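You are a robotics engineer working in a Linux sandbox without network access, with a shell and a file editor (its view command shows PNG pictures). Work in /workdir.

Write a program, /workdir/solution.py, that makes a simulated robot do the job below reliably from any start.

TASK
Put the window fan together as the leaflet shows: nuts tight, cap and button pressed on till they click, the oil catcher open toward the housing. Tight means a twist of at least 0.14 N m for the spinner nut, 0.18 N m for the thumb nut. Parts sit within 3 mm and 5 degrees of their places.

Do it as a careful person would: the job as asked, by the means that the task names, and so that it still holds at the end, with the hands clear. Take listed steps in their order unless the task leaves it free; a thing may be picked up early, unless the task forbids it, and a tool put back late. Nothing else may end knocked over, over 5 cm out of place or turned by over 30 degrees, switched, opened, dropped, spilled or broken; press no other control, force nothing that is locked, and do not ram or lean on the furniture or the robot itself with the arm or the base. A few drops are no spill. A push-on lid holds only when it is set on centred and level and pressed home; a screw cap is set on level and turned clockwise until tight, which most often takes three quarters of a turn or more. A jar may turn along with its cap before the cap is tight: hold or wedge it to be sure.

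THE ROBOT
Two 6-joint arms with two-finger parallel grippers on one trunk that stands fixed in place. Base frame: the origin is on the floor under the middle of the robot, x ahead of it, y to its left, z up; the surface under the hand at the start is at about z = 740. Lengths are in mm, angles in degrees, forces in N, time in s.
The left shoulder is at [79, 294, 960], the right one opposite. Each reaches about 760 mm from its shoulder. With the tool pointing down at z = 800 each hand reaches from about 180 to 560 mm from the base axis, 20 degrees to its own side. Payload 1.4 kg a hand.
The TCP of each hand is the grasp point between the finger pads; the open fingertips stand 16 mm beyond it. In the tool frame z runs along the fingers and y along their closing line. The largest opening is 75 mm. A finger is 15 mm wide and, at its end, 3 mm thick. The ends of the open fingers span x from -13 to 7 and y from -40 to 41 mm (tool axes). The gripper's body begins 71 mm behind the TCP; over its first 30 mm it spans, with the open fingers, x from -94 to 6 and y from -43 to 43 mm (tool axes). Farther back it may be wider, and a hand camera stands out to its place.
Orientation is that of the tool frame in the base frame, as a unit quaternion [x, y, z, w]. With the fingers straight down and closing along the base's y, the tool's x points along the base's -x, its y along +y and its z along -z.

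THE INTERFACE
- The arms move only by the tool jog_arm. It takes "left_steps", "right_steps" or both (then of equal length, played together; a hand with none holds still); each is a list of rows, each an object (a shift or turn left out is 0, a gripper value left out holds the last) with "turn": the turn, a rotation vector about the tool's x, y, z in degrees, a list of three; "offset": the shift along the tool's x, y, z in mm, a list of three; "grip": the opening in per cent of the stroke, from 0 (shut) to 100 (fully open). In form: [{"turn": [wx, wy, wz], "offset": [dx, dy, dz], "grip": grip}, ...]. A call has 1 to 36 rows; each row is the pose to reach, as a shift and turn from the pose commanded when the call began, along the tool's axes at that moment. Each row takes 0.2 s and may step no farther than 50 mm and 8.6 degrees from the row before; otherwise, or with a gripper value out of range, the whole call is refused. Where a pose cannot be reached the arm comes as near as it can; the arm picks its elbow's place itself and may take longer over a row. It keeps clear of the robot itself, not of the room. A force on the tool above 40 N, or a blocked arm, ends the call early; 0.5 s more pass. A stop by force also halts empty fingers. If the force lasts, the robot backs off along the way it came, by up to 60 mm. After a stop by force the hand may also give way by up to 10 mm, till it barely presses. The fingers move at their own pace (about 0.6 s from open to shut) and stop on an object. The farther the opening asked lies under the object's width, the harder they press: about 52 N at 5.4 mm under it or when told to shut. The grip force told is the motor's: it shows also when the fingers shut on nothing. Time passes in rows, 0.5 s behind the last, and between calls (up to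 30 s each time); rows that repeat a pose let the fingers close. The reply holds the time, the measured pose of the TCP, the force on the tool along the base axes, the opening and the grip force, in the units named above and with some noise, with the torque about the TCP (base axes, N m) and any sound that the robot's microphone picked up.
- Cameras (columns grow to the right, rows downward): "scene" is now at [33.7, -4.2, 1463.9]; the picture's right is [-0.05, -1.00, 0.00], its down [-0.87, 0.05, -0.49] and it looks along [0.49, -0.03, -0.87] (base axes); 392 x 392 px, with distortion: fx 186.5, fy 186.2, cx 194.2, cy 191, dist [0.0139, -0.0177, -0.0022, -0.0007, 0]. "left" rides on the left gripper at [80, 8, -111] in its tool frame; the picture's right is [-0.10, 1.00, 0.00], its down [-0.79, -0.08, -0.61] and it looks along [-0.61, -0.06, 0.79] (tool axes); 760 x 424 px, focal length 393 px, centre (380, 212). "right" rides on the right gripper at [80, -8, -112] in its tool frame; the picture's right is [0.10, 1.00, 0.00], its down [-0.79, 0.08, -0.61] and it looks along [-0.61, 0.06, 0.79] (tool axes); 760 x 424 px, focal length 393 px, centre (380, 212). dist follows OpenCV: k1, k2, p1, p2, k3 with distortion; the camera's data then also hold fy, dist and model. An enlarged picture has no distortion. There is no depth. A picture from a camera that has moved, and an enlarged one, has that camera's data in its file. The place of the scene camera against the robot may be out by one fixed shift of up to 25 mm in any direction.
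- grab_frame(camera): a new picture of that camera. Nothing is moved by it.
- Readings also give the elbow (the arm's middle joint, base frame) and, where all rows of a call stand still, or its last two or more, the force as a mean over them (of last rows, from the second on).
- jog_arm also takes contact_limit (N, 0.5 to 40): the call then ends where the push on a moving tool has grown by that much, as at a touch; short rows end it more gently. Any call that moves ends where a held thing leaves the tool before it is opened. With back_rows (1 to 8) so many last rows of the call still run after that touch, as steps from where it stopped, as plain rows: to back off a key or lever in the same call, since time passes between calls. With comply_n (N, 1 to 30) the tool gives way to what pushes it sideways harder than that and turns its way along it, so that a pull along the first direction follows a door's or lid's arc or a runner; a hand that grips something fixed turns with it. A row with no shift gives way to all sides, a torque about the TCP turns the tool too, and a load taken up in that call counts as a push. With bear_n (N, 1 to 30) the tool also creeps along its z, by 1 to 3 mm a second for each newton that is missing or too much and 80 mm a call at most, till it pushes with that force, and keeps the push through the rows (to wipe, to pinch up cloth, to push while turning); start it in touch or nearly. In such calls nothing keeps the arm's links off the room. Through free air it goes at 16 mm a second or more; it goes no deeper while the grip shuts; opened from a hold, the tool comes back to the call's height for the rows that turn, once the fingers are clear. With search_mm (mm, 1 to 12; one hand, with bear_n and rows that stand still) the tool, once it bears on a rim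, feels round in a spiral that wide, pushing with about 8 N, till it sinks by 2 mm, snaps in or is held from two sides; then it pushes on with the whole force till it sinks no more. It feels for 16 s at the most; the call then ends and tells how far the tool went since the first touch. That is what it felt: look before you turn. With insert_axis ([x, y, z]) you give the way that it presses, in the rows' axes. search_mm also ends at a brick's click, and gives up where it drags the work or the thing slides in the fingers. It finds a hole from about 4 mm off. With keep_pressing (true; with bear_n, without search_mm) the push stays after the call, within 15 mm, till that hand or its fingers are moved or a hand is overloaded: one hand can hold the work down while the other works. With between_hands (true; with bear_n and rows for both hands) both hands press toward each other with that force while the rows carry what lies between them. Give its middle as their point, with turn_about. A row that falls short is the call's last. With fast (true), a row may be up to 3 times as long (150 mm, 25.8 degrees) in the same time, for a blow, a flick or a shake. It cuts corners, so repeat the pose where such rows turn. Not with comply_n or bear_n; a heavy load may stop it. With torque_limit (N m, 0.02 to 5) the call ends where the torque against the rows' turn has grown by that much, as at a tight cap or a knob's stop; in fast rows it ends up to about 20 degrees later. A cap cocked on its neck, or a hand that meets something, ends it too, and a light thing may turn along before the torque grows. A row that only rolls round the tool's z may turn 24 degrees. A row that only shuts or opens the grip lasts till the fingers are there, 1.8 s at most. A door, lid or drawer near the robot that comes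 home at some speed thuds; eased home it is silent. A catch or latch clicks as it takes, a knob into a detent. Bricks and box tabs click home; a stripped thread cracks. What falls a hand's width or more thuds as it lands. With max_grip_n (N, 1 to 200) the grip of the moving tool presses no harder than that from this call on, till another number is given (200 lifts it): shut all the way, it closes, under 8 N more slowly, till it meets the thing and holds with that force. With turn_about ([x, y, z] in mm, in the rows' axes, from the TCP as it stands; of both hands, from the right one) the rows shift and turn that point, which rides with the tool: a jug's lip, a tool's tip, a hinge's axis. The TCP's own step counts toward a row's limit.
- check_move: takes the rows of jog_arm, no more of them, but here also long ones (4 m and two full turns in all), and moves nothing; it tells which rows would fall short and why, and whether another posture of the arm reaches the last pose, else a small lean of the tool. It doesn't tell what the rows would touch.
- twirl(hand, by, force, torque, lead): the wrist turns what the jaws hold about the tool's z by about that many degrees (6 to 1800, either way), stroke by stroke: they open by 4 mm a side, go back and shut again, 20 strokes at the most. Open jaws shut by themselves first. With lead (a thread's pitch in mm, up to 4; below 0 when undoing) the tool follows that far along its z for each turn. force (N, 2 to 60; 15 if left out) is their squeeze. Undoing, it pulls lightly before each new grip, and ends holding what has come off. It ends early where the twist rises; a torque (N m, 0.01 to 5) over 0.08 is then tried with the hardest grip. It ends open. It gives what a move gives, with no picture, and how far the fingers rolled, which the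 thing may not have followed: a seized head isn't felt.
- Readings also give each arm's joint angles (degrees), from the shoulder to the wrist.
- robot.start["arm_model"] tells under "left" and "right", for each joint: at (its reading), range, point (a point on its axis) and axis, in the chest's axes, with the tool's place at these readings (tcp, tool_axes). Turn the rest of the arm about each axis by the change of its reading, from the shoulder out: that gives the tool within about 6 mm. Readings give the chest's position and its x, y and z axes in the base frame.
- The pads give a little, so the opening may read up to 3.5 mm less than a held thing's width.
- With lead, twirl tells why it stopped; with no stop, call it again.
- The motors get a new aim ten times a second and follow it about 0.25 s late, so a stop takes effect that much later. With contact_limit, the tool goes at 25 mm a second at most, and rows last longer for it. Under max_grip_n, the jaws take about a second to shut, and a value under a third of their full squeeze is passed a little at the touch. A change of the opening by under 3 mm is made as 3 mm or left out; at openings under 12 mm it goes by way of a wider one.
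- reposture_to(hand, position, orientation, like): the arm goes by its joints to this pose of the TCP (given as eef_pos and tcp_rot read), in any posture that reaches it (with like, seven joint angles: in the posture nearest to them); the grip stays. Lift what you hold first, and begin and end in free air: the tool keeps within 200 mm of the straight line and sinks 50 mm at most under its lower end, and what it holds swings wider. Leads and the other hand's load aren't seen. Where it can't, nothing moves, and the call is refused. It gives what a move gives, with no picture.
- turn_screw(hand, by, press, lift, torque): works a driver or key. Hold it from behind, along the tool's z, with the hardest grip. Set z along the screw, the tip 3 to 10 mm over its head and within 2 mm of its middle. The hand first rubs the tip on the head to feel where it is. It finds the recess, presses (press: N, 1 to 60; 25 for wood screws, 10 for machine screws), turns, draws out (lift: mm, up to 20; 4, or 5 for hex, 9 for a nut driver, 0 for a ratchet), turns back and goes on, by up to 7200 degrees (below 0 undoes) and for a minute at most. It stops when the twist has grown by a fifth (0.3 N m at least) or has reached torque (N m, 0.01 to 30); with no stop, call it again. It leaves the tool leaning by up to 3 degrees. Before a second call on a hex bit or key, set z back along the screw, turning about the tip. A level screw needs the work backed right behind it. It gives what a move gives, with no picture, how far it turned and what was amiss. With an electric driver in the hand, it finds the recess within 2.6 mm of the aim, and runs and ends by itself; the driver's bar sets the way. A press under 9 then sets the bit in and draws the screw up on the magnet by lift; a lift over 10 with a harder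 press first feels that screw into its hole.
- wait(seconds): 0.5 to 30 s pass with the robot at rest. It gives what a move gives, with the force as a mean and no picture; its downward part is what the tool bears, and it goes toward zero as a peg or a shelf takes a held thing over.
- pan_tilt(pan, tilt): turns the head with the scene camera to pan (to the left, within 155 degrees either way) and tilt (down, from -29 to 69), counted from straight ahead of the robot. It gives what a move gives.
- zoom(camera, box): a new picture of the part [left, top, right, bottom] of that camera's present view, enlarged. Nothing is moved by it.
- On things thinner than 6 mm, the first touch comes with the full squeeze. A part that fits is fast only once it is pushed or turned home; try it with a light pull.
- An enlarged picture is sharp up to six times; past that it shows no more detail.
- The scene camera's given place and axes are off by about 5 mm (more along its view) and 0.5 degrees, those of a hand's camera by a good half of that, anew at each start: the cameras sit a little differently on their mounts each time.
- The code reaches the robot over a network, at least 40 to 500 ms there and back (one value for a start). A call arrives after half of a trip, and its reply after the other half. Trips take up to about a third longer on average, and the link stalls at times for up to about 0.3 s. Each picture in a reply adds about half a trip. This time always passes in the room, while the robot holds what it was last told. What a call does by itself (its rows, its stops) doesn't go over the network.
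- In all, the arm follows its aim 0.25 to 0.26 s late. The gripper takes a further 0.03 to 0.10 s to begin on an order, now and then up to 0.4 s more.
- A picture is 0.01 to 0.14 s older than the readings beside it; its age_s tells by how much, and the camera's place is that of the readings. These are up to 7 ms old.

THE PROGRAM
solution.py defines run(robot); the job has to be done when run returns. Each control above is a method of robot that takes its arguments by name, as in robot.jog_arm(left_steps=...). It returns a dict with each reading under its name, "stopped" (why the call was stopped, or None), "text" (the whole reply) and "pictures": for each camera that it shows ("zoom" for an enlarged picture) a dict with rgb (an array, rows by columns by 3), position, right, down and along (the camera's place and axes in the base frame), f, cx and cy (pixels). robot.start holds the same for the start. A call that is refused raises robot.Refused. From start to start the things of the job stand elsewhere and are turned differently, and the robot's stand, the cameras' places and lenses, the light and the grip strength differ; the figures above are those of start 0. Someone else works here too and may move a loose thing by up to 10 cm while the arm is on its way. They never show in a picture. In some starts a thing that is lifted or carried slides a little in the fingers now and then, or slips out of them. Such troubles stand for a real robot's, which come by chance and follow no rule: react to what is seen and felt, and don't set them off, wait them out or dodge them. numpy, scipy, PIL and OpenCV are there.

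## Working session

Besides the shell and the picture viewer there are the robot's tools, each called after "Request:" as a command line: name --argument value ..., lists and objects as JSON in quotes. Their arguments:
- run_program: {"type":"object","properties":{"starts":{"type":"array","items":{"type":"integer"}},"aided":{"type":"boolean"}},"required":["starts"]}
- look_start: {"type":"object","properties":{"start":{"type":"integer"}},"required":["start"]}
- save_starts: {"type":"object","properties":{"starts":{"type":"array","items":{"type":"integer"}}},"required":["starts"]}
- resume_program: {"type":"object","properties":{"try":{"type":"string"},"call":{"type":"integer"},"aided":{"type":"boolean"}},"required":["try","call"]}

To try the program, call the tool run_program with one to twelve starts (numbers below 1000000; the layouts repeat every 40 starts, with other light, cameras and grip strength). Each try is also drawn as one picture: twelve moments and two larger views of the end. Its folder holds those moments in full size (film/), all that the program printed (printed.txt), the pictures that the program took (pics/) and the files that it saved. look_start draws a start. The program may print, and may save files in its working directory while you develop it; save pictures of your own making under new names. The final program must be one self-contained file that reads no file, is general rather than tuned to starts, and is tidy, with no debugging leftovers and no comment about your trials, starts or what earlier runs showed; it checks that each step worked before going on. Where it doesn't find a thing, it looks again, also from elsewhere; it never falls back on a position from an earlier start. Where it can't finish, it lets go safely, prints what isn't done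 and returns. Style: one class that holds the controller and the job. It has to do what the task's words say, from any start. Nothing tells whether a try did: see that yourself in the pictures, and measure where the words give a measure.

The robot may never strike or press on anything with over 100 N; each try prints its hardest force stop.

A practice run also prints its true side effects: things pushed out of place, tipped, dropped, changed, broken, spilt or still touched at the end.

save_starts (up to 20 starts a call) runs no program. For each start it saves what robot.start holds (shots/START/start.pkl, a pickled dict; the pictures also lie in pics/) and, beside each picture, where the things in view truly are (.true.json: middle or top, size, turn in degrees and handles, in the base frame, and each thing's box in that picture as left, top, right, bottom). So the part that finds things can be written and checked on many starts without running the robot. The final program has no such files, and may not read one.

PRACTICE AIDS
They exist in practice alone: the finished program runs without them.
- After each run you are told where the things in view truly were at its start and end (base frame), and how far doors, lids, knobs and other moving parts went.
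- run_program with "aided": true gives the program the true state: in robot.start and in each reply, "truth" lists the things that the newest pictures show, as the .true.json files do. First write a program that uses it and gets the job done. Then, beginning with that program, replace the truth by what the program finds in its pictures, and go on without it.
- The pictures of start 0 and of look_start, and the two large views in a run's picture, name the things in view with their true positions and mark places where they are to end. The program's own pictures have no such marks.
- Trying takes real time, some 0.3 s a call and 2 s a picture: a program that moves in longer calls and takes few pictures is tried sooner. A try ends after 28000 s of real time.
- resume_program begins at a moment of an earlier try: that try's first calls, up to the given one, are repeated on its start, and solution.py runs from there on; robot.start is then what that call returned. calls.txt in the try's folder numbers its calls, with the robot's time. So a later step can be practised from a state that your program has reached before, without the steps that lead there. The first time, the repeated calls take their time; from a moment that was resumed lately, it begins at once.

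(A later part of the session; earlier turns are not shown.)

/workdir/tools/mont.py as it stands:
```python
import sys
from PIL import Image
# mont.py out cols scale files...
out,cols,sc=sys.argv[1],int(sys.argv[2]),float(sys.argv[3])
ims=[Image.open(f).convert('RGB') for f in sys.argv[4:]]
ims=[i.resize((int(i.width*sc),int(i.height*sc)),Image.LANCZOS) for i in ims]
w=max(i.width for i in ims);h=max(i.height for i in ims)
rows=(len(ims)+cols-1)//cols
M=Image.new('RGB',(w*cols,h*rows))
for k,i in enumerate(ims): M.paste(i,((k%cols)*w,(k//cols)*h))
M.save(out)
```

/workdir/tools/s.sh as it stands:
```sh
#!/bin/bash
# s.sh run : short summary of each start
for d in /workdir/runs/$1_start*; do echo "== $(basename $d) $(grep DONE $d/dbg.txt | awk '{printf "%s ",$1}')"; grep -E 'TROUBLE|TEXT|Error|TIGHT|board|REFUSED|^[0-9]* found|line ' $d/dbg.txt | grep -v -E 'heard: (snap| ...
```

Request:
run_program --starts '[66,61,68,63,58,55]'

```text
start 66: the program ran to its end; ended at 2000 s after 1037 calls; force stops 0; side effects: none; picture: runs/020_start66/film.png
truly, at the start (base frame, mm): window fan housing middle [611.0, -39.0, 799.0], turned -87.0 degrees; brass spacer middle [474.0, 296.0, 756.0], turned 158.0 degrees; grease ring middle [683.0, 267.0, 776.0], turned -90.0 degrees; fan wheel middle [532.0, 167.0, 765.0], turned -90.0 degrees; red washer middle [729.0, 122.0, 760.0], turned -90.0 degrees; fan guard middle [716.0, -401.0, 780.0], turned 168.0 degrees; oil catcher middle [409.0, 181.0, 765.0], turned 147.0 degrees; spinner nut middle [448.0, -193.0, 758.0], turned -103.0 degrees; thumb nut middle [547.0, -457.0, 758.0], turned 79.0 degrees; thumb nut middle [459.0, -395.0, 758.0], turned -134.0 degrees; guard cap middle [381.0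, -252.0, 746.0], turned -24.0 degrees; speed button middle [473.0, -462.0, 760.0], turned -54.0 degrees; red lacquer tray middle [484.0, -785.0, 749.0], turned -90.0 degrees
truly, at the end (base frame, mm): window fan housing middle [465.0, -57.0, 799.0], turned -82.0 degrees; grease ring middle [487.0, -54.0, 796.0], turned -130.0 degrees; fan wheel middle [488.0, -55.0, 793.0], turned -91.0 degrees; fan guard middle [486.0, -55.0, 837.0], turned -82.0 degrees; oil catcher middle [363.0, -30.0, 775.0], turned -81.0 degrees; spinner nut middle [486.0, -54.0, 826.0], turned 19.0 degrees; thumb nut middle [415.0, -148.0, 854.0], turned 79.0 degrees; thumb nut middle [557.0, 40.0, 854.0], turned -40.0 degrees; guard cap middle [486.0, -55.0, 867.0], turned 54.0 degrees; speed button middle [363.0, -106.0, 786.0], turned 8.0 degrees
The fan is put together.

start 61: the program ran to its end; ended at 889 s after 306 calls; force stops 0; side effects: none; picture: runs/020_start61/film.png
truly, at the start (base frame, mm): window fan housing middle [548.0, -138.0, 799.0], turned -90.0 degrees; brass spacer middle [442.0, 3.0, 751.0], turned -179.0 degrees; grease ring middle [642.0, 198.0, 776.0], turned -90.0 degrees; fan wheel middle [355.0, 135.0, 760.0], turned -173.0 degrees; red washer middle [686.0, 52.0, 760.0], turned -90.0 degrees; fan guard middle [560.0, -512.0, 780.0], turned 15.0 degrees; oil catcher middle [368.0, 264.0, 765.0], turned -35.0 degrees; spinner nut middle [491.0, -317.0, 763.0], turned 128.0 degrees; thumb nut middle [407.0, -545.0, 758.0], turned -104.0 degrees; thumb nut middle [354.0, -439.0, 748.0], turned 122.0 degrees; guard cap middle [310.0, -344.0, 746.0], turned -77.0 degrees; speed button middle [359.0, -489.0, 750.0], turned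 -8.0 degrees; fan wheel board middle [577.0, 158.0, 751.0], turned -90.0 degrees; fan guard board middle [572.0, -412.0, 745.0], turned -90.0 degrees
truly, at the end (base frame, mm): window fan housing middle [467.0, -128.0, 799.0], turned -91.0 degrees; grease ring middle [642.0, 198.0, 776.0], turned -90.0 degrees; fan wheel middle [355.0, 135.0, 760.0], turned -173.0 degrees; fan guard middle [560.0, -512.0, 780.0], turned 15.0 degrees; oil catcher middle [368.0, 264.0, 765.0], turned -35.0 degrees; spinner nut middle [491.0, -317.0, 763.0], turned 128.0 degrees; thumb nut middle [407.0, -545.0, 758.0], turned -104.0 degrees; thumb nut middle [354.0, -439.0, 748.0], turned 122.0 degrees; guard cap middle [310.0, -344.0, 746.0], turned -77.0 degrees; speed button middle [359.0, -489.0, 750.0], turned -8.0 degrees
Not done: brass spacer, grease ring, fan wheel, red washer, spinner nut, fan guard, thumb nut, thumb nut, guard cap, oil catcher, speed button. With the first of these, it isn't clear how it lies.

start 68: the program ran to its end; ended at 2002 s after 1002 calls; force stops 0; side effects: none; picture: runs/020_start68/film.png
truly, at the start (base frame, mm): window fan housing middle [617.0, -88.0, 799.0], turned 97.0 degrees; brass spacer middle [337.0, 240.0, 746.0], turned -166.0 degrees; grease ring middle [751.0, 303.0, 773.0], turned 64.0 degrees; fan wheel middle [528.0, 132.0, 765.0], turned -90.0 degrees; red washer middle [725.0, 85.0, 760.0], turned -90.0 degrees; fan guard middle [668.0, -360.0, 780.0], turned -90.0 degrees; oil catcher middle [515.0, 286.0, 775.0], turned -122.0 degrees; spinner nut middle [538.0, -276.0, 763.0], turned 73.0 degrees; thumb nut middle [457.0, -505.0, 758.0], turned -106.0 degrees; thumb nut middle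 [397.0, -277.0, 748.0], turned -175.0 degrees; guard cap middle [345.0, -352.0, 746.0], turned 153.0 degrees; speed button middle [411.0, -336.0, 750.0], turned 13.0 degrees; fan wheel board middle [615.0, 191.0, 751.0], turned -90.0 degrees
truly, at the end (base frame, mm): window fan housing middle [375.0, -93.0, 799.0], turned 93.0 degrees; grease ring middle [354.0, -94.0, 796.0], turned -17.0 degrees; fan wheel middle [353.0, -92.0, 793.0], turned 83.0 degrees; fan guard middle [354.0, -94.0, 837.0], turned -87.0 degrees; oil catcher middle [475.0, -126.0, 775.0], turned 93.0 degrees; spinner nut middle [354.0, -94.0, 826.0], turned 168.0 degrees; thumb nut middle [276.0, -181.0, 854.0], turned -104.0 degrees; thumb nut middle [433.0, -6.0, 854.0], turned -144.0 degrees; guard cap middle [354.0, -94.0, 867.0], turned -24.0 degrees; speed button middle [481.0, -52.0, 786.0], turned 13.0 degrees
The fan is put together.

start 63: the program ran to its end; ended at 2329 s after 1221 calls; force stops 0; side effects: none; picture: runs/020_start63/film.png
truly, at the start (base frame, mm): window fan housing middle [560.0, 54.0, 799.0], turned -86.0 degrees; brass spacer middle [412.0, 488.0, 751.0], turned -174.0 degrees; grease ring middle [697.0, 376.0, 776.0], turned 83.0 degrees; fan wheel middle [494.0, 294.0, 765.0], turned -104.0 degrees; fan guard middle [619.0, -210.0, 780.0], turned -90.0 degrees; oil catcher middle [356.0, 298.0, 765.0], turned -127.0 degrees; spinner nut middle [410.0, -102.0, 763.0], turned 155.0 degrees; thumb nut middle [487.0, -224.0, 758.0], turned 166.0 degrees; thumb nut middle [452.0, -293.0, 758.0], turned -104.0 degrees; guard cap middle [388.0, -260.0, 753.0], turned -51.0 degrees; speed button middle [380.0, -331.0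, 750.0], turned -69.0 degrees; fan guard board middle [564.0, -230.0, 745.0], turned -90.0 degrees; fan wheel board middle [564.0, 340.0, 751.0], turned -90.0 degrees
truly, at the end (base frame, mm): window fan housing middle [455.0, 52.0, 799.0], turned -84.0 degrees; grease ring middle [477.0, 56.0, 796.0], turned 36.0 degrees; fan wheel middle [476.0, 53.0, 793.0], turned -119.0 degrees; fan guard middle [476.0, 54.0, 837.0], turned -84.0 degrees; oil catcher middle [354.0, 83.0, 775.0], turned -84.0 degrees; spinner nut middle [476.0, 54.0, 826.0], turned -91.0 degrees; thumb nut middle [401.0, -36.0, 854.0], turned -143.0 degrees; thumb nut middle [550.0, 145.0, 854.0], turned -177.0 degrees; guard cap middle [476.0, 54.0, 867.0], turned 108.0 degrees; speed button middle [351.0, 7.0, 786.0], turned 87.0 degrees
The fan is put together.

start 58: the program ran to its end; ended at 1967 s after 955 calls; force stops 0; side effects: none; picture: runs/020_start58/film.png
truly, at the start (base frame, mm): window fan housing middle [565.0, -67.0, 799.0], turned -89.0 degrees; brass spacer middle [306.0, 116.0, 746.0], turned 62.0 degrees; grease ring middle [686.0, 263.0, 776.0], turned -84.0 degrees; fan wheel middle [459.0, 144.0, 765.0], turned -88.0 degrees; red washer middle [657.0, 105.0, 760.0], turned -88.0 degrees; fan guard middle [646.0, -450.0, 780.0], turned 132.0 degrees; oil catcher middle [398.0, 323.0, 775.0], turned -2.0 degrees; spinner nut middle [480.0, -244.0, 763.0], turned 99.0 degrees; thumb nut middle [455.0, -347.0, 758.0], turned 167.0 degrees; thumb nut middle [408.0, -391.0, 758.0], turned 48.0 degrees; guard cap middle [471.0, -465.0, 756.0], turned 118.0 degrees; speed button middle [353.0, -272.0, 750.0], turned -60.0 degrees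; fan guard board middle [564.0, -364.0, 745.0], turned -88.0 degrees; fan wheel board middle [543.0, 206.0, 751.0], turned -88.0 degrees
truly, at the end (base frame, mm): window fan housing middle [472.0, -77.0, 799.0], turned -87.0 degrees; grease ring middle [492.0, -76.0, 796.0], turned -123.0 degrees; fan wheel middle [494.0, -77.0, 793.0], turned -115.0 degrees; fan guard middle [494.0, -77.0, 837.0], turned 93.0 degrees; oil catcher middle [372.0, -43.0, 775.0], turned -88.0 degrees; spinner nut middle [493.0, -76.0, 826.0], turned -149.0 degrees; thumb nut middle [415.0, -163.0, 854.0], turned 158.0 degrees; thumb nut middle [572.0, 11.0, 854.0], turned 172.0 degrees; guard cap middle [494.0, -77.0, 867.0], turned -19.0 degrees; speed button middle [366.0, -118.0, 786.0], turned 114.0 degrees
The fan is put together.

start 55: the program ran to its end; ended at 2287 s after 1033 calls; force stops 0; side effects: none; picture: runs/020_start55/film.png
truly, at the start (base frame, mm): window fan housing middle [594.0, -95.0, 799.0], turned -90.0 degrees; brass spacer middle [353.0, 147.0, 746.0], turned -49.0 degrees; grease ring middle [716.0, 237.0, 776.0], turned -175.0 degrees; fan wheel middle [477.0, 110.0, 765.0], turned 82.0 degrees; red washer middle [724.0, 85.0, 760.0], turned -90.0 degrees; fan guard middle [717.0, -465.0, 779.0], turned -87.0 degrees; oil catcher middle [549.0, 275.0, 775.0], turned -90.0 degrees; spinner nut middle [429.0, -474.0, 753.0], turned -130.0 degrees; thumb nut middle [408.0, -330.0, 748.0], turned -145.0 degrees; thumb nut middle [416.0, -262.0, 748.0], turned 71.0 degrees; guard cap middle [503.0, -488.0, 756.0], turned -146.0 degrees; speed button middle [564.0, -219.0, 752.0], turned 178.0 degrees; fan wheel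 board middle [614.0, 190.0, 751.0], turned -90.0 degrees
truly, at the end (base frame, mm): window fan housing middle [460.0, -91.0, 799.0], turned -92.0 degrees; grease ring middle [482.0, -91.0, 796.0], turned 142.0 degrees; fan wheel middle [481.0, -91.0, 793.0], turned 62.0 degrees; fan guard middle [482.0, -93.0, 837.0], turned -92.0 degrees; oil catcher middle [364.0, -49.0, 775.0], turned -93.0 degrees; spinner nut middle [481.0, -92.0, 826.0], turned -72.0 degrees; thumb nut middle [567.0, -12.0, 854.0], turned -104.0 degrees; thumb nut middle [396.0, -172.0, 854.0], turned 120.0 degrees; guard cap middle [482.0, -93.0, 867.0], turned -85.0 degrees; speed button middle [351.0, -123.0, 786.0], turned -26.0 degrees
The fan is put together.
```

```bash
cd /workdir; tools/s.sh 020; grep -h FAR runs/020_start*/dbg.txt | awk '{k=$3" "$4; a[k]=a[k]" "$5"/"$6} END{for(k in a) print k":"a[k]}'
```

```text
== 020_start55 196 230 265 300 449 578 768 906 939 975 1030 
151 TROUBLE it isn't where it was
464 board [-7.7 19.97 -4.04]
473 found speed button 0.11 [ 557.1 -225.8 762.5] tilt 105 dir 90 yaw -89.7
488 board [-13.15 -7.02 -1.11]
512 board [-28.04 13.11 -5.85]
535 board [-34.83 -0.95 -6.78]
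1033 END           
== 020_start58 177 215 250 292 434 470 704 849 879 919 952 
827 TEXT ['stopped in row 10 (right hand): the held thing left the tool; the commanded pose is now the measured one']
955 END           
== 020_start61 
140 TROUBLE no hand can take it as it lies
197 TROUBLE it isn't clear how it lies
223 TROUBLE it isn't clear how it lies
249 TROUBLE it isn't clear how it lies
275 TROUBLE it isn't clear how it lies
301 TROUBLE it isn't clear how it lies
306 END           
== 020_start63 399 431 461 499 645 679 889 1065 1128 1163 1218 
155 TROUBLE it isn't clear how it lies
346 TROUBLE it doesn't go on
1075 TROUBLE it isn't clear how it lies
1221 END           
== 020_start66 200 249 282 344 504 564 747 899 930 983 1034 
520 board [-11.89 23.9 -5.78]
529 found fan guard 0.19 [ 691.6 -390.3 780.6] tilt 1 dir 153 yaw 162.8
1037 END           
== 020_start68 171 204 243 302 433 462 604 806 839 965 999 
258 board [-13.24 25.38 -7.12]
784 TEXT ['stopped in row 11 (right hand): the held thing left the tool; the commanded pose is now the measured one']
1002 END           
guard cap: 2.46/0.64 0.67/0.49 3.89/1.66 0.60/0.46 0.48/0.59 1.97/0.69
brass spacer: 0.15/-0.43 0.06/-0.26 -0.33/-0.33 -0.42/-0.75 -0.70/-0.22
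fan guard: 0.13/-0.55 -0.41/-0.97 -1.76/-1.03 -2.24/-1.03 -0.25/-1.11
grease ring: -1.07/-0.59 -0.98/-0.51 -0.57/-1.03 -0.59/-0.35 -0.15/-0.07
speed button: -0.04/0.60 -0.24/0.52 -0.14/0.22 -0.32/0.60 -0.24/-0.10
oil catcher: 1.00/1.33 0.98/1.80 0.85/1.31 0.89/0.51 -2.12/-3.54
red washer: 1.38/-0.26 -0.01/0.03 0.04/0.13 0.43/0.37 -0.31/-0.11
fan wheel: 0.49/1.67 0.49/1.70 0.96/1.91 -0.06/1.64 0.97/1.29
thumb nut: 4.73/4.97 4.77/4.98 -0.20/-0.27 4.84/5.36 5.26/5.25 -0.40/-0.36 4.63/4.79 4.52/5.07 -0.18/-0.29 5.58/5.30 5.27/5.28 -0.50/-0.28 5.15/4.94 5.06/4.96 -0.42/-0.39 4.58/5.10 4.77/5.13 -1.48/-0.48 4.74/5.04 4.86/4.97 -1.18/-0.32 5.13/5.12 5.04/5.28 -0.65/-0.27 6.14/5.63 4.78/5.57 0.11/-0.21 5.19/4.86 5.38/4.85 -0.39/-0.38
spinner nut: 8.15/8.18 8.16/8.22 0.54/0.72 8.69/8.33 8.28/8.28 0.72/0.83 8.21/8.48 8.84/8.58 1.46/1.08 8.09/8.14 8.07/8.15 0.71/0.74 8.10/8.43 8.23/8.45 0.69/0.65
```

```bash
cd /workdir && grep -v "settle\|shove\|sight\|errors" runs/020_start61/dbg.txt | grep -v "spot [^b]\|found [^b]" | cut -c1-190 | sed -n 1,110p
```

```text
6 mount left [-1.87 -2.12 3.72 -0.12 0. 0.15] 1.00
7 mount right [0.67 -3.93 -2.07 0.25 -0.04 -0.23] 0.99
19 scene [0.75 0.81] [-0. -0. 14.25 -0.11 0.11 -0. ] 0.86 [ 534.6 -141. 804.5] tilt 0 dir 143 yaw -89.8
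19.   spot brass spacer [428. -0.5] match 1.00 colour 0.46
19.   spot brass spacer [383. 266.5] match 0.21 colour 0.11
19.   spot brass spacer [341. 263.5] match 0.65 colour 0.11
19.   spot brass spacer [363.5 281.5] match 0.34 colour 0.06
19. found brass spacer 0.46 [429.1 0.2 751. ] tilt 90 dir -89 yaw -89.7
34 watch 0.87 [ 534.6 -141. 804.5] tilt 0 dir 150 yaw -89.8
51 watch 0.87 [ 534.6 -141. 804.5] tilt 0 dir 153 yaw -89.8
51 hook right 1.55 [21. 55. 68. 45. 7. 35.] 16 86.34
54 sees 0.78 [-0.3 0. -0.9 0.2 -0. 0. ]
78 watch 0.89 [ 463.2 -132. 804.5] tilt 0 dir 151 yaw -91.3
87 watch 0.88 [ 463.2 -132. 804.5] tilt 0 dir 150 yaw -91.3
87.   spot brass spacer [426.96 0.15] match 1.00 colour 0.48
87.   spot brass spacer [383. 266.5] match 0.19 colour 0.12
87.   spot brass spacer [341. 262.] match 0.76 colour 0.11
87.   spot brass spacer [363.5 281.5] match 0.31 colour 0.05
87. found brass spacer 0.72 [429.1 0.2 751. ] tilt 90 dir -89 yaw -89.6
87 hook right 1.39 [27. 46. 85. 41. 2. 1.] 15 14.41
90 sees 0.91 [0.4 -0.2 -0.5 0.2 0.1 -0.1]
106 watch 0.90 [ 454.1 -130.3 804.5] tilt 0 dir 150 yaw -90.9
115 watch 0.86 [ 454. -130.3 804.5] tilt 0 dir 149 yaw -90.9
115.   spot brass spacer [426.94 0.22] match 1.00 colour 0.51
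115.   spot brass spacer [383. 266.5] match 0.19 colour 0.12
115.   spot brass spacer [341. 262.] match 0.65 colour 0.10
115.   spot brass spacer [363.5 281.5] match 0.31 colour 0.06
115. found brass spacer 0.76 [429.1 0.2 751. ] tilt 90 dir -89 yaw -89.8
125 watch 0.86 [ 454. -130.3 804.5] tilt 0 dir 149 yaw -90.9
135 watch 0.86 [ 454. -130.3 804.5] tilt 0 dir 149 yaw -90.9
135 plan brass spacer 20.90 direct inf pick 3.07 place 1.27 False
135   way right [0. 0. 8.] -95 [45. 72. 42. 67. 6. -41.] [62. 46. 93. 42. 4. -24.]
140.   options 114/-91:20,0.81 114/-91:20,0.81 114/-91:20,0.80
140.   free 20.13 25.49 [-0.3 2. -4.3 -0. -0. 0. ]
140 inspect brass spacer 0.80 [436.2 9.2 743. ] tilt 114 dir -91 yaw 90.1
140 plan brass spacer inf direct inf pick inf place 1.27 True
140 TROUBLE no hand can take it as it lies
153 watch 0.86 [ 454. -130.3 804.5] tilt 0 dir 148 yaw -90.9
153.   spot brass spacer [429.69 9.04] match 0.91 colour 0.00
153.   spot brass spacer [428. -0.5] match 1.00 colour 0.51
153.   spot brass spacer [383. 266.5] match 0.19 colour 0.11
153.   spot brass spacer [341. 262.] match 0.77 colour 0.12
153.   spot brass spacer [363.5 281.5] match 0.31 colour 0.05
153. found brass spacer 0.23 [429.1 0.2 751. ] tilt 90 dir 90 yaw -89.9
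153 look left 3.26 [-22. 36. 91. 43. 25. 15.]
156.   options 90/-89:75,1.00 90/-89:75,1.00 90/91:70,1.00
156.   free 74.75 74.74 [0. -0.1 -0. -0. -0. -0.1]
156 inspect brass spacer 1.00 [431.3 0.9 750.6] tilt 90 dir -89 yaw -94.8
156 plan brass spacer 20.61 direct inf pick 3.20 place 1.27 False
156   way right [0. 0. 8.] -95 [45. 73. 40. 67. 6. -42.] [62. 46. 93. 42. 4. -24.]
163.   options 92/-89:24,0.71 92/-89:25,0.70 114/-91:21,0.79
163.   free 24.37 24.84 [-0. 0.4 -0.6 0.4 0. 0. ]
163 inspect brass spacer 0.84 [428.6 1.5 750. ] tilt 92 dir -89 yaw -89.1
169  gripped 20.50 [0.7 0.9 1.5 -0.3 0. 0. ]
171 held brass spacer 0.95 [1.23 0.12 -0.14 0.08 2.61 0.08] 20.50
176 plan brass spacer 14.31 direct 14.58 pick 1.55 place 1.27 False
176   way right [0. 0. 10.] -35 [44. 28. 148. -41. -33. -28.] [49. 65. 64. 70. -9. 30.]
179.   options 90/90:77,0.97 90/90:76,0.96 90/90:76,0.96
179.   free 76.67 75.78 [-0. 0. -0. -0. -0. 0.1]
179 inspect brass spacer 0.97 [258.6 1. 750.4] tilt 90 dir 90 yaw 33.5
179 plan brass spacer 14.69 direct inf pick 1.61 place 1.27 False
179   way left [0. 0. 12.] -40 [-40. 30. 143. -28. 36. 35.] [-34. 50. 100. 43. 29. -74.]
185.   options 90/-90:84,1.00 90/-90:84,1.00 90/-90:84,1.00
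185.   free 84.11 84.12 [-0. -0. -0. 0. -0. -0.]
185 inspect brass spacer 1.00 [261.6 0.1 750.4] tilt 90 dir -90 yaw -123.4
185 plan brass spacer 16.25 direct inf pick 1.63 place 1.27 False
185   way right [0. 0. 10.] -40 [45. 28. 146. -37. -32. -28.] [68. 69. 60. 74. 18. -24.]
191.   options 90/90:76,0.98 90/90:76,0.98 90/90:76,0.97
191.   free 76.22 76.24 [-0. 0. -0. 0. 0. 0.]
191 inspect brass spacer 0.98 [259.1 0.2 750.3] tilt 90 dir 90 yaw -14.0
191 plan brass spacer 15.43 direct inf pick 1.62 place 1.27 False
191   way left [0. 0. 12.] -40 [-40. 30. 143. -28. 36. 35.] [-34. 50. 100. 43. 29. -74.]
197.   options 90/-90:84,0.99 90/-90:83,0.99 90/-90:83,0.99
197.   free 83.52 83.52 [-0. -0. -0. 0. -0. 0.]
197 inspect brass spacer 0.99 [261.9 0.3 750.3] tilt 90 dir -90 yaw -120.5
197 TROUBLE it isn't clear how it lies
199 plan brass spacer 16.31 direct inf pick 1.64 place 1.27 False
199   way right [0. 0. 10.] -40 [45. 28. 146. -37. -32. -28.] [68. 69. 60. 74. 18. -24.]
205.   options 90/90:76,0.96 90/90:76,0.96 90/90:76,0.95
205.   free 76.27 76.26 [-0. 0. -0. -0. -0. -0.]
205 inspect brass spacer 0.96 [258.6 0.7 750.2] tilt 90 dir 90 yaw 15.1
205 plan brass spacer 15.07 direct inf pick 1.63 place 1.27 False
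205   way left [0. 0. 12.] -40 [-40. 30. 143. -28. 36. 35.] [-34. 50. 100. 43. 29. -74.]
211.   options 90/-90:83,1.00 90/-90:83,1.00 90/-90:83,1.00
211.   free 82.85 82.86 [0. -0. -0. 0. -0. -0.]
211 inspect brass spacer 1.00 [261.8 0.2 750.4] tilt 90 dir -90 yaw -123.4
211 plan brass spacer 16.23 direct inf pick 1.62 place 1.27 False
211   way right [0. 0. 10.] -40 [45. 28. 146. -37. -32. -28.] [68. 69. 60. 74. 18. -24.]
217.   options 90/90:78,0.97 90/90:78,0.97 90/90:78,0.97
217.   free 78.25 78.27 [-0. 0. -0. -0. -0. 0.]
217 inspect brass spacer 0.97 [258.7 0.7 750.3] tilt 90 dir 90 yaw -2.2
217 plan brass spacer 15.18 direct inf pick 1.61 place 1.27 False
217   way left [0. 0. 12.] -40 [-40. 30. 143. -28. 36. 35.] [-34. 50. 100. 43. 29. -74.]
223.   options 90/-90:83,1.00 90/-90:83,1.00 90/-90:82,0.99
223.   free 83.19 83.21 [-0. -0. -0. 0. -0. 0.]
223 inspect brass spacer 1.00 [261.7 0.1 750.2] tilt 90 dir -90 yaw -121.3
223 TROUBLE it isn't clear how it lies
225 plan brass spacer 16.32 direct inf pick 1.65 place 1.27 False
225   way right [0. 0. 10.] -40 [45. 28. 146. -37. -31. -28.] [68. 69. 60. 74. 18. -24.]
231.   options 90/90:76,0.97 90/90:76,0.97 90/90:76,0.97
231.   free 76.43 76.32 [-0. 0. -0. -0. 0. 0.1]
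231 inspect brass spacer 0.97 [259.2 0.2 750.5] tilt 90 dir 90 yaw 4.8
231 plan brass spacer 14.93 direct inf pick 1.58 place 1.27 False
231   way left [0. 0. 12.] -40 [-40. 30. 143. -27. 36. 35.] [-34. 50. 100. 43. 29. -74.]
237.   options 90/-90:83,0.99 90/-90:83,0.99 90/-90:83,0.99
237.   free 83.40 83.40 [-0. -0. -0. 0. -0. -0.]
237 inspect brass spacer 0.99 [261.9 0.1 750.3] tilt 90 dir -90 yaw -119.9
237 plan brass spacer 16.29 direct inf pick 1.64 place 1.27 False
237   way right [0. 0. 10.] -40 [45. 28. 146. -37. -32. -28.] [68. 69. 60. 74. 18. -24.]
243.   options 90/90:76,0.96 90/90:76,0.96 90/90:75,0.96
```

```bash
cd /workdir && cat src/c_things.py
```

```text
# ---------------------------------------------------------------- the gripper and the fan

TABLE, BOARD_TOP = 740.0, 750.0
BOARD_HALF, BOARD_GYRATION = np.array([165.0, 140.0]), 130.0
WASHER_REST = np.array([110.0, -105.0, 18.0])  # the top of a boss on a board
STUDS = ((-82.8, 82.8), (82.8, -82.8))
BUTTON_PIN = (35.0, -129.0)
BORE, HOUSING_TOP, FEET = 80.8, 60.0, 5.0
BLUE = (-0.17, -0.48, -0.53, 0.35, 0.15, 0.15)
STROKE, SHUT = 75.0, 3.0
PAD_POINT = np.array([0.5, 0.0, 10.0])
# A finger's edge as its camera sees it; y counts from the face of the pad.
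FINGER_EDGE = np.array([(7, 21, -45), (7, 7.2, -12.1), (6.3, 2.8, 15.7), (6.3, 0, 15.7), (-4.1, 0, 15.7), (-9.8, -0.4, 8),
                        (-21.3, 0.2, -3), (-33, 0.9, -17), (-45, 1.6, -31)])


@functools.cache
def gripper_shape(opening, solid=True):
    shape, seen_from = new_shape(2.0), unit((0.6, 0, -0.8))
    for side in (1, -1):
        edge, root, back = ((np.array(p) + (0, opening / 2, 0)) * (1, side, 1) for p in (
            FINGER_EDGE, [(7, 0, -63), (7, 27, -63), (-75, 0, -63)], [(-4.1, 2.8, 15.7), (7, 0, -12.1), (-33, 7.2, -17)]))
        for a, b in zip(edge, edge[1:]):
            add_line(shape, a, b, seen_from, seen_from, weight=3.0 if a[2] == b[2] else 1.0)
        add_solid(shape, np.r_[edge[1:8], back], shrink=-0.8)
        add_solid(shape, np.r_[edge[[0, 1, 7, 8]], back[1:], root], shrink=-0.8)
    add_solid(shape, corners((-94, -62, -240), (8, 62, -60)), shrink=-1.0)
    shape.solids = shape.solids if solid else []
    return shape


def gripper_balls(opening):
    """Balls that fill the fingers, the gripper's body, its camera and the wrist."""
    tip, heel = (5.2, 1.4, 14.5, 1.4), (-3.5, 1.4, 14.5, 1.4)
    rods = [(tip, tip), (heel, heel), (tip, heel), (tip, (3.6, 3.6, -12, 3.6)), ((3.6, 3.6, -12, 3.6), (-4, 13, -56, 12)),
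            (heel, (-26, 3.6, -13, 3.6)), ((-26, 3.6, -13, 3.6), (-66, 10, -62, 10)), ((0, 1.6, 12, 1.6), (-35, 11, -58, 11))]
    finger = np.concatenate([samples(a, b, 0.8 * (a[3] + b[3])) for a, b in rods]) + (0, opening / 2, 0, 0)
    camera = carry(shift(80, 0, -112) @ turn(y=-37.7), grid((-11, 11), (-21, -7, 7, 21), (-12, 12)))
    return np.r_[finger, finger * (1, -1, 1, 1), grid((-80, -55, -30, -5), (-33, -11, 11, 33), (-72,), (14,)),
                 grid((-91,), range(-40, 41, 10), (-58,), (5,)), grid((-44,), (0,), (-115, -160, -200, -240), (45,)),
                 grid((20, 45), (0,), (-108,), (15,)), grid((80,), (-8, 8), (-112,), (14,)), np.c_[camera, np.full(len(camera), 3)]]


def free_run(tool, way, thing):
    """How far the shut fingers go along a way till they meet a thing."""
    return np.argmax(clearance(shifts(np.outer(range(60), way)) @ tool, gripper_balls(SHUT), [thing]) < 0)


def housing_shape():
    shape = add_box(new_shape(4.0), (-105, -105, 0), (105, 105, HOUSING_TOP), 1.0, foot=0.3)
    shape.solids[0].hollow = hull(np.r_[circle(BORE + 0.5, 6.3, 48), circle(BORE + 0.5, 200, 48)], 0.5)
    add_lathe(shape, [(100, HOUSING_TOP), (BORE, HOUSING_TOP, 1.0), (BORE, 6.3, 0, 0.2), (0, 6.3)], solid=False)
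    add_lathe(shape, [(29.7, 5), (29.7, 19, 2.0), (0, 19)])
    add_box(shape, (13, -146.7, 0), (56.8, -100, 30), 2.0, foot=0.3)
    add_box(shape, (-70.2, -137.1, 0), (-9.7, -100, 26.8), 0.5, ((-66.9, -133.8, 3), (-13, -90, 60)), foot=0.3)
    for side in (-1, 1):
        for y, half in ((26.1, 70.4), (52.2, 48.3)):
            for end in (-half, half):
                add_line(shape, (end, side * y - 9, 6), (end, side * y + 9, 6), weight=0.3)
    add_solid(shape, corners((-90, -90, -FEET), (90, 90, 0)))
    shape.spacing = 1.5
    add_lathe(shape, [(3.9, 19), (3.9, 81.3, 1.0), (0, 81.3)])
    add_lathe(shape, [(3, 30), (3, 40.6, 0.7), (0, 40.6)], BUTTON_PIN)
    for at in STUDS:
        add_lathe(shape, [(8, HOUSING_TOP), (8, 98, 0.5), (0, 98)], at)
        add_lathe(shape, [(2.8, 98), (2.8, 114.4, 0.7), (0, 114.4)], at)
    return shape


def guard_shape():
    shape = add_lathe(new_shape(4.0), [(0, 0), (96.2, 0, 0, 0.5), (96.2, 40), (92.2, 40), (92.2, 37)])
    for a, side in itertools.product(range(0, 360, 45), (-2, 2)):
        add_line(shape, *carry(turn(z=a), [(30, side, 40), (88, side, 40)]), weight=0.3)
    shape.bars = np.concatenate([carry(turn(z=7.5), circle(r - gap, 39.9)) for gap in (0, 3.5) for r in np.linspace(25.9, 88.6, 10)])
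    shape.spacing = 1.2
    add_lathe(shape, [(20, 40), (20, 52, 0.5), (0, 52)])
    add_lathe(shape, [(3.9, 52), (3.9, 60, 0.7), (0, 60)])
    for at in STUDS:
        add_lathe(shape, [(0, 36), (12, 36), (12, 40), (4.3, 40), (4.3, 36)], at, bore=4.3)
        out = unit(np.r_[at, 0])
        for side in (np.cross(UP, out), np.cross(out, UP)):
            for z, face in ((36, -UP), (40, UP)):
                add_line(shape, 97 * out + 7.6 * side + z * UP, 107 * out + 7.6 * side + z * UP, face, side)
        add_solid(shape, carry(turn(z=heading(out)), corners((95, -7.6, 36), (110, 7.6, 40))))
    return shape


def round_shape(spacing, *profiles, bore=None):
    shape = new_shape(spacing)
    for profile in profiles:
        add_lathe(shape, profile, bore=bore)
    return shape


def bush(radius, height):
    return [(4.5, 2), (4.5, 1, 0, 0.3), (5.5, 0), (radius, 0), (radius, height), (5.5, height, 0, 0.5), (4.5, height - 1, 0, 0.5), (4.5, 2)]


def wheel_shape():
    shape = round_shape(1.5, bush(19.95, 30), bore=5.5)
    return add_solid(shape, np.r_[circle(70, 2), circle(70, 17)], np.r_[circle(20, -9), circle(20, 40)])


def kind(name, shape, colour, seat, width, grips, turns=36, fastening=None, engage=0.0, band=None, weight=0.1):
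    """A part of the fan.

    colour: brightness and two hues against the table's, then their spreads. seat: its pose on the housing.
    width, grips: what the fingers close on, and where. turns: in how many ways it looks the same about its axis.
    engage: how far over its seat it first meets the housing. band: of a large part, the radii by which it is known.
    """
    body = np.concatenate([solid.points for solid in shape.solids])
    radius = np.hypot(*shape.solids[0 if turns == 2 else -1].points[:, :2].T).max()
    face = np.concatenate([circle(r, 0) for r in (np.linspace(*band, 4) * 0.95 if band else np.linspace(0.4, 0.7, 4) * radius)])
    return Record(name=name, shape=shape, colour=np.reshape(colour, (2, 3)), seat=seat, width=width, grips=np.array(grips, float),
                  turns=turns, fastening=fastening, engage=engage, band=band, weight=weight, body=body, pose=None, placed=False,
                  middle=UP * body[:, 2].max() / 2, radius=radius, face=face, done=False, sure=False, last=None, doubts=[],
                  reversible=name in ("brass spacer", "red washer"))


def on_axis(*heights):
    return grid((0,), (0,), heights)


def fan_housing():
    housing = kind("housing", housing_shape(), (0.38, 0.02, 0.07, 0.1, 0.05, 0.05), np.eye(4), 0, (), turns=1, band=(83, 110))
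    housing.radius = 105.0
    return housing


def fan_parts():
    """The parts in the leaflet's order."""
    ring = round_shape(3.0, [(76.4, 30), (76.4, 0), (78, 0), (80, 36)], [(79.8, 40), (79.8, 52), (76.4, 52), (76.4, 40)],
                       [(80, 36), (89, 36), (89, 38), (80, 41)], bore=76.4)
    spinner = round_shape(1.2, [(4, 5), (4, 0), (15.85, 0), (15.85, 16.2), (11.3, 22.2, 0, 0.3), (0.5, 26, 0, 0), (0, 26)])
    thumb_nut = round_shape(1.0, [(3.2, 2), (3.6, 0), (8, 0), (8, 4)],
                            [(8, 4), (13.1, 4), (13.1, 16), (4.2, 16, 0, 0.5), (3.2, 15), (3.2, 5)], bore=4.2)
    cap = round_shape(1.2, [(3.5, 5), (3.5, 0), (16.72, 0), (16.72, 10.7, 0.5), (8, 12.6, 0, 0), (0, 13)])
    button = round_shape(1.0, [(3.5, 5), (3.5, 0), (12.2, 0), (12.2, 12, 0, 0.5), (12.2, 17.9), (10.06, 20), (0, 20)])
    catcher = add_box(new_shape(2.0), (-25, -25, 0), (25, 25, 26), 2.8, ((-22, -22, 3), (22, 22, 40)))
    return [
        kind("brass spacer", round_shape(1.0, bush(11, 12), bore=5.5), (-0.35, 0.24, 1.0, 0.3, 0.08, 0.22), shift(z=20.5), 22,
             on_axis(8, 10, 12), engage=61, weight=0.35),
        kind("grease ring", ring, (-0.35, -0.01, -0.02, 0.17, 0.05, 0.05), shift(z=25), 3.5,
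             grid((0,), (-78.1, 78.1), (48, 51)), engage=35, band=(78, 94), weight=0.9),
        kind("fan wheel", wheel_shape(), BLUE, shift(z=32.5), 40, on_axis(24, 27), engage=49, band=(8, 68), weight=0.6),
        kind("red washer", round_shape(1.0, bush(13, 5), bore=5.5), (-0.42, 0.86, 0.6, 0.3, 0.2, 0.2), shift(z=62.5), 26,
             on_axis(6, 8), engage=19),
        kind("spinner nut", spinner, (0.38, 0, -0.01, 0.14, 0.07, 0.08), shift(z=67.5), 31, on_axis(9, 11, 13), fastening=0.14, engage=14),
        kind("fan guard", guard_shape(), (0.28, 0.02, 0.07, 0.14, 0.05, 0.06), shift(z=62), 40, on_axis(48, 50), turns=2,
             engage=16, band=(25, 95), weight=1.2),
        *(kind("thumb nut", thumb_nut, (-1.05, 0, -0.03, 0.3, 0.08, 0.1), shift(*at, 102), 26, on_axis(9, 11, 13), fastening=0.18,
               engage=12) for at in STUDS),
        kind("guard cap", cap, BLUE, shift(z=115), 34, on_axis(8, 10), fastening="click", engage=7),
        kind("oil catcher", catcher, (-0.2, 0.33, 1.03, 0.4, 0.1, 0.24), shift(-40, -132.4, 30) @ turn(x=-90), 50,
             grid((-11, 0, 11), (0,), (13,)), turns=4, engage=24),
        kind("speed button", button, (-0.3, -0.02, -0.04, 0.18, 0.04, 0.05), shift(*BUTTON_PIN, 31), 24.5, on_axis(9, 11, 13),
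             fastening="click", engage=11),
    ]


def board_pushes():
    """Pushes on a board's edge under which a finger doesn't slide: the point, the way, the length and the board's move."""
    for out, along, slant in itertools.product(circle(1, 0, 4), np.linspace(-0.85, 0.85, 7), range(-45, 46, 15)):
        point, way = np.r_[BOARD_HALF, 0] * (out + along * np.cross(UP, out)), carry(turn(z=slant), -out)
        lever = np.cross(UP, point) / BOARD_GYRATION
        force = np.linalg.solve(np.eye(3) + np.outer(lever, lever), way)
        for length in range(20, 81, 15) if angle(force, -out) < 28 else ():
            yield point, way, length, pose(length * force) @ turn(z=np.degrees(length * lever @ force / BOARD_GYRATION))


def like(part, T, model):
    """Of the poses in which a part looks as in T, the one that is turned most like `model`."""
    x, y = (T[:3, :3].T @ model[:3, :2]).T
    twist = heading(x + 2 * np.cross(y, UP))
    return T @ turn(z=twist if part.turns > 4 else twist - wrap(twist, 360 / part.turns))


def grasps_of(part):
    """Tool poses in a part's frame, by grip point, tilt, turn under which the part sits the same, and other turn."""
    yaws = np.array([turn(z=a) for a in range(0, 360, 10)])
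    yaws = yaws[None, ::9] if part.turns == 4 else yaws.reshape(part.turns, -1, 4, 4)
    tilts = np.array([tool_down(0, tilt) @ pose(-PAD_POINT) for tilt in range(-180, 180, 5)])
    return yaws @ (shifts(part.grips)[:, None] @ tilts)[:, :, None, None]


def way_off(tools):
    """The upward direction in which open fingers leave what lies between them."""
    closing = tools[..., :3, 1]
    return unit(UP - closing * closing[..., 2:])
```

```bash
cd /workdir && cat tools/l.sh; grep -v "settle\|shove\|sight\|errors\|lower\|jiggle\|  free" runs/020_start63/dbg.txt | grep -v "spot [^b]\|found [^b]" | awk '$1+0>=120 && $1+0<=400' | cut -c1-170
```

```text
#!/bin/bash
# l.sh run start from to [all]
awk -v a=$3 -v b=$4 '$1+0>=a && $1+0<=b' /workdir/runs/$1_start$2/dbg.txt | if [ -z "$5" ]; then grep -v '^[0-9]*\.'; else cat; fi | cut -c1-170
121 watch 0.91 [458.2 57.9 804.5] tilt 0 dir -154 yaw -84.3
121.   spot brass spacer [412.98 492.52] match 0.83 colour 0.47
121.   spot brass spacer [383. 329.5] match 0.31 colour 0.18
121.   spot brass spacer [368. 308.5] match 0.10 colour 0.19
121. found brass spacer 0.49 [415.2 495.4 750.8] tilt 94 dir -83 yaw 93.6
134 watch 0.91 [458.2 57.9 804.5] tilt 0 dir -155 yaw -84.3
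146 watch 0.90 [458.2 57.9 804.5] tilt 0 dir -155 yaw -84.3
146 plan brass spacer 11.39 direct inf pick 1.58 place 1.45 False
146   way left [0. 0. 8.] -90 [33. 44. 97. 37. -3. -64.] [25. 34. 115. 30. 1. 71.]
149.   options 89/96:50,0.89 89/96:50,0.89 91/-84:47,0.92
149 inspect brass spacer 0.89 [414.7 496.6 751.1] tilt 89 dir 96 yaw -112.4
149 plan brass spacer 9.79 direct 9.79 pick 0.99 place 1.45 True
149   way left [0. 0. 8.] 55 [45. 71. 58. 73. 27. -45.] [-17. 44. 104. 2. 50. 54.]
151.   options 91/-84:55,0.99 94/97:51,0.97 94/97:51,0.97
151 inspect brass spacer 0.99 [414. 494.8 750.9] tilt 91 dir -84 yaw 71.6
151 plan brass spacer 11.13 direct inf pick 1.36 place 1.45 False
151   way left [0. 0. 8.] -90 [34. 45. 95. 39. 1. -61.] [25. 34. 115. 30. 1. 71.]
153.   options 89/96:53,0.95 89/96:53,0.93 91/-84:51,0.95
153 inspect brass spacer 0.95 [414.6 496.3 751.6] tilt 89 dir 96 yaw -107.3
153 plan brass spacer 9.68 direct 9.68 pick 1.04 place 1.45 True
153   way left [0. 0. 8.] 55 [45. 71. 60. 72. 27. -45.] [-17. 44. 104. 2. 50. 54.]
155.   options 91/-84:56,1.00 94/97:51,0.98 94/97:51,0.98
155 inspect brass spacer 1.00 [414. 494.8 750.5] tilt 91 dir -84 yaw 77.6
155 TROUBLE it isn't clear how it lies
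157 plan brass spacer 11.12 direct inf pick 1.35 place 1.45 False
157   way left [0. 0. 8.] -90 [34. 45. 95. 39. 0. -61.] [25. 34. 115. 30. 1. 71.]
160.   options 89/96:48,0.88 89/96:48,0.88 91/-84:45,0.88
160 inspect brass spacer 0.88 [414.8 496.2 752.1] tilt 89 dir 96 yaw -113.7
160 plan brass spacer 9.73 direct 9.73 pick 1.05 place 1.45 True
160   way left [0. 0. 10.] 60 [44. 66. 65. 67. 24. -47.] [-17. 42. 116. -22. 48. 38.]
162.   options 85/96:44,0.98 85/96:44,0.98 85/96:44,0.98
162 inspect brass spacer 0.98 [414.2 495.3 750.9] tilt 85 dir 96 yaw -88.4
168  gripped 20.10 [0.5 0.5 0.2 -0.3 -0. -0.1]
170 held brass spacer 0.87 [-0.8 -0.26 -0.28 0.01 -0.55 0.06] 20.10
171 watch 0.92 [458.2 57.9 804.5] tilt 0 dir -156 yaw -84.3
176  seat using 0.78 386 [0.3 -0.8 -0.2 -0.1] part 0.93 [0.9 0.4 -0.4 0. 4.8 -0.1]
179  seat using 0.87 402 [0.3 -0.6 0.4 -0.2] part 0.89 [-0.1 -0.4 -0. 0. -0.4 0.3]
205  seat using 0.85 425 [0.4 -0.5 0.9 -0.1] part 0.91 [-0. 0. -0. 0. 0.1 -0.1]
231  seat using 0.87 405 [0.4 -0.5 0.9 -0.2] part 0.91 [-0. -0. -0. 0. 0.1 -0. ]
260  seat using 0.83 409 [0.4 -0.8 0.8 -0.2] part 0.91 [0. 0. -0. 0. 0.1 -0. ]
272  seat using 0.84 406 [0.5 -0.3 1.2 -0. ] part 0.90 [0. -0. -0. 0. 0.2 0. ]
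299  seat using 0.86 408 [0.1 -1. 0.8 -0.3] part 0.92 [-0. -0. -0. 0. -0.3 0.1]
326  seat using 0.85 407 [0.4 -1. 0.9 -0.3] part 0.91 [0. 0.1 -0. -0. 0.5 -0.3]
340  seat using 0.86 409 [0.6 -0.7 0.9 -0.3] part 0.92 [-0.1 -0.1 -0. 0. -0.4 0.2]
346 TROUBLE it doesn't go on
356 plan brass spacer 9.83 direct 9.83 pick 1.17 place 1.45 True
356   way left [0. 0. 10.] 60 [44. 66. 65. 67. 25. -47.] [-17. 42. 116. -22. 48. 38.]
359.   options 90/97:58,0.97 86/97:46,0.95 86/97:45,0.96
359 inspect brass spacer 0.97 [417.5 495.3 752.8] tilt 90 dir 97 yaw 175.0
364  gripped 20.80 [-0.6 -0.2 -0.2 0.1 0.1 -0.1]
366 held brass spacer 0.99 [0.57 -0.02 -0.71 0. 0.57 -0.01] 20.80
367 watch 0.92 [458.7 58. 804.5] tilt 0 dir -157 yaw -84.3
372  seat using 0.78 377 [0.2 -0.5 -0.4 -0.1] part 0.99 [-0. 0. 0. -0. -0.3 -0.1]
375  seat using 0.82 406 [0.2 -0.6 0.4 -0.2] part 1.00 [0. 0. 0. -0. 0. -0.]
388  seat using 0.89 15 [-0. 0.1 0.1 -0.1] part 0.00 [0. -0. -0. 0. 0. 0.]
392  seat using 0.88 19 [-0.7 -0.2 0.4 -0.1] part 0.00 [0. -0. -0. 0. 0. 0.]
392 look left 3.36 [-30. 20. 102. 38. 2. 1.]
396  seat using 0.81 548 [0.2 -0.3 1.2 -0. ] part 0.95 [0.7 -0.6 0. -0.3 -0.3 0. ]
396  gap [-0. -0.5 -0.3] 0.46 
396 look left 3.37 [-29. 20. 102. 38. 2. 1.]
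399  seat using 0.81 547 [-0.1 0.1 0. -0. ] part 0.95 [0.2 -0.7 -0.5 -0.3 -0.2 0. ]
399  gap [-0. -0.5 -0.3] 0.44 
399 FAR brass spacer -0.33 -0.33 [-0.5 0.5 -1.2]
399 DONE brass spacer  t 813.40
399 plan grease ring 6.54 direct 6.54 pick 3.49 place 1.36 True
399   way left [0. 78.1 51. ] -20 [14. 72. 36. 65. 20. -106.] [-17. 39. 94. 49. 22. -82.]
```

```bash
cd /workdir && tools/l.sh 020 63 179 262 | grep -v seat | cut -c1-90 | head -50; tools/l.sh 020 63 375 388 | cut -c1-90; ls runs/020_start63/o017*; python3 tools/mont.py tmp/m.png 3 0.6 runs/020_start63/o0170_held.jpg runs/020_start63/o0176_seat1.jpg runs/020_start63/o0179_seat1.jpg runs/020_start63/o0366_held.jpg runs/020_start63/o0372_seat1.jpg runs/020_start63/o0375_seat1.jpg
```

```text
182   lower 59.01 60.59 [1. -0.9 60.6 -0.1 0. 0.1] 
183   lower 54.01 59.42 [-0.1 -1.8 59.4 -0.6 0.5 -0. ] 
184   lower 49.01 50.81 [0.4 -1. 50.8 -0.1 0.2 -0. ] 
185   lower 37.01 39.35 [0.3 -0.7 39.3 -0. 0.3 -0.1] 
186   lower 25.01 26.88 [0.5 -0.6 26.9 0. 0.2 -0.1] 
187   lower 13.01 15.10 [0.4 -0.6 15.1 -0.1 0.3 -0.1] 
188   lower 1.01 8.06 [0.3 -0.7 8.1 -0.1 0.3 -0.1] 
189   lower -1.80 7.75 [0.3 -0.9 7.7 -0.2 0.4 -0.1] 
191   jiggle 8.20 [-0.6 -1.3 8.2 -0.2 0.4 -0.3] 
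193   jiggle 8.31 [-0.4 -1.4 8.3 -0.1 0.3 -0.2] 
195   jiggle 8.41 [-0.8 -1.1 8.4 0.1 0.4 -0.3] 
197   jiggle 8.53 [-0.7 -1. 8.5 -0. 0.4 -0.3] 
199   jiggle 8.75 [-0.9 -1. 8.7 -0.1 0.5 -0.4] 
201   jiggle 8.18 [-0.4 -1. 8.2 -0.2 0.4 -0.3] 
202   lower -1.80 7.79 [-0.5 -1.1 7.8 -0.2 0.4 -0.3] 
208   lower 60.55 60.07 [0.7 0.3 60.1 0.4 -0.1 0.1] 
209   lower 55.55 58.85 [-0. -0.9 58.9 0.1 0.1 0.1] 
210   lower 50.55 53.47 [-0.3 -0.2 53.5 0.5 0.1 -0.1] 
211   lower 38.55 40.91 [-0.4 -0. 40.9 0.4 0.2 -0.2] 
212   lower 26.55 29.52 [-0.2 0.1 29.5 0.4 0.2 -0.2] 
213   lower 14.55 16.96 [-0.1 -0. 17. 0.3 0.2 -0.2] 
214   lower 2.55 7.45 [0.5 -0.7 7.5 0.1 0.1 0.1] 
215   lower -1.80 6.76 [0.4 -0.9 6.8 0.2 0.1 0.1] 
217   jiggle 7.50 [0.3 -1. 7.5 0.1 0.2 0.2] 
219   jiggle 7.73 [-0.1 -1.7 7.7 0. 0.2 0.2] 
221   jiggle 8.16 [-0.5 -1.5 8.2 -0.1 0.3 -0. ] 
223   jiggle 7.98 [-0.4 -1.2 8. -0.1 0.3 -0.1] 
225   jiggle 8.03 [-0.4 -1.7 8. -0.2 0.3 -0. ] 
227   jiggle 7.92 [-0.8 -0.5 7.9 -0.2 0.2 -0.1] 
237   lower 58.97 60.24 [0.4 -0.7 60.2 0.2 0.1 0.2] 
238   lower 53.97 60.00 [-1.7 -2.9 60. -0.6 0.7 0. ] 
240   jiggle 59.19 [-1.3 -1.4 59.2 -0.3 0.7 -0.1] 
241   lower 49.50 53.50 [-2.5 0.2 53.5 -0.1 0.7 -0.4] 
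242   lower 37.50 42.32 [-2.8 0.2 42.3 0.1 0.6 -0.4] 
243   lower 25.50 29.44 [-2.9 0.1 29.4 0.1 0.6 -0.4] 
244   lower 13.50 17.02 [-2.6 0.2 17. 0.2 0.5 -0.4] 
245   lower 1.50 8.45 [-3.3 -0.2 8.4 -0. 0.5 -0.2] 
246   lower -1.80 7.89 [-3.2 -0.2 7.9 0.1 0.4 -0.2] 
248   jiggle 8.64 [-3.5 -0.7 8.6 -0.1 0.5 -0.2] 
250   jiggle 8.22 [-3.4 -0.6 8.2 0. 0.4 -0.3] 
252   jiggle 8.34 [-3.1 -0.3 8.3 -0.1 0.4 -0.3] 
254   jiggle 8.54 [-3.3 -0.4 8.5 -0.2 0.5 -0.3] 
256   jiggle 8.72 [-3.4 -0.3 8.7 -0. 0.4 -0.3] 
375  seat using 0.82 406 [0.2 -0.6 0.4 -0.2] part 1.00 [0. 0. 0. -0. 0. -0.]
378   lower 58.39 57.39 [-0.1 0.6 57.4 0.1 -0. -0. ] 
379   lower 46.39 46.57 [-0. 0.5 46.6 -0. 0. -0. ] 
380   lower 34.39 33.86 [0.1 0.5 33.9 0.1 -0. -0. ] 
381   lower 22.39 23.16 [0.1 0.3 23.2 -0.1 0. -0. ] 
382   lower 10.39 9.57 [-0.1 -0. 9.6 -0.1 0. -0. ] 
383   lower 0.20 -0.10 [0.1 0. -0.1 -0.1 -0. -0.1] 
388  seat using 0.89 15 [-0. 0.1 0.1 -0.1] part 0.00 [0. -0. -0. 0. 0. 0.]
runs/020_start63/o0170_held.jpg
runs/020_start63/o0171_flat.jpg
runs/020_start63/o0176_seat0.jpg
runs/020_start63/o0176_seat1.jpg
runs/020_start63/o0179_seat0.jpg
runs/020_start63/o0179_seat1.jpg
```

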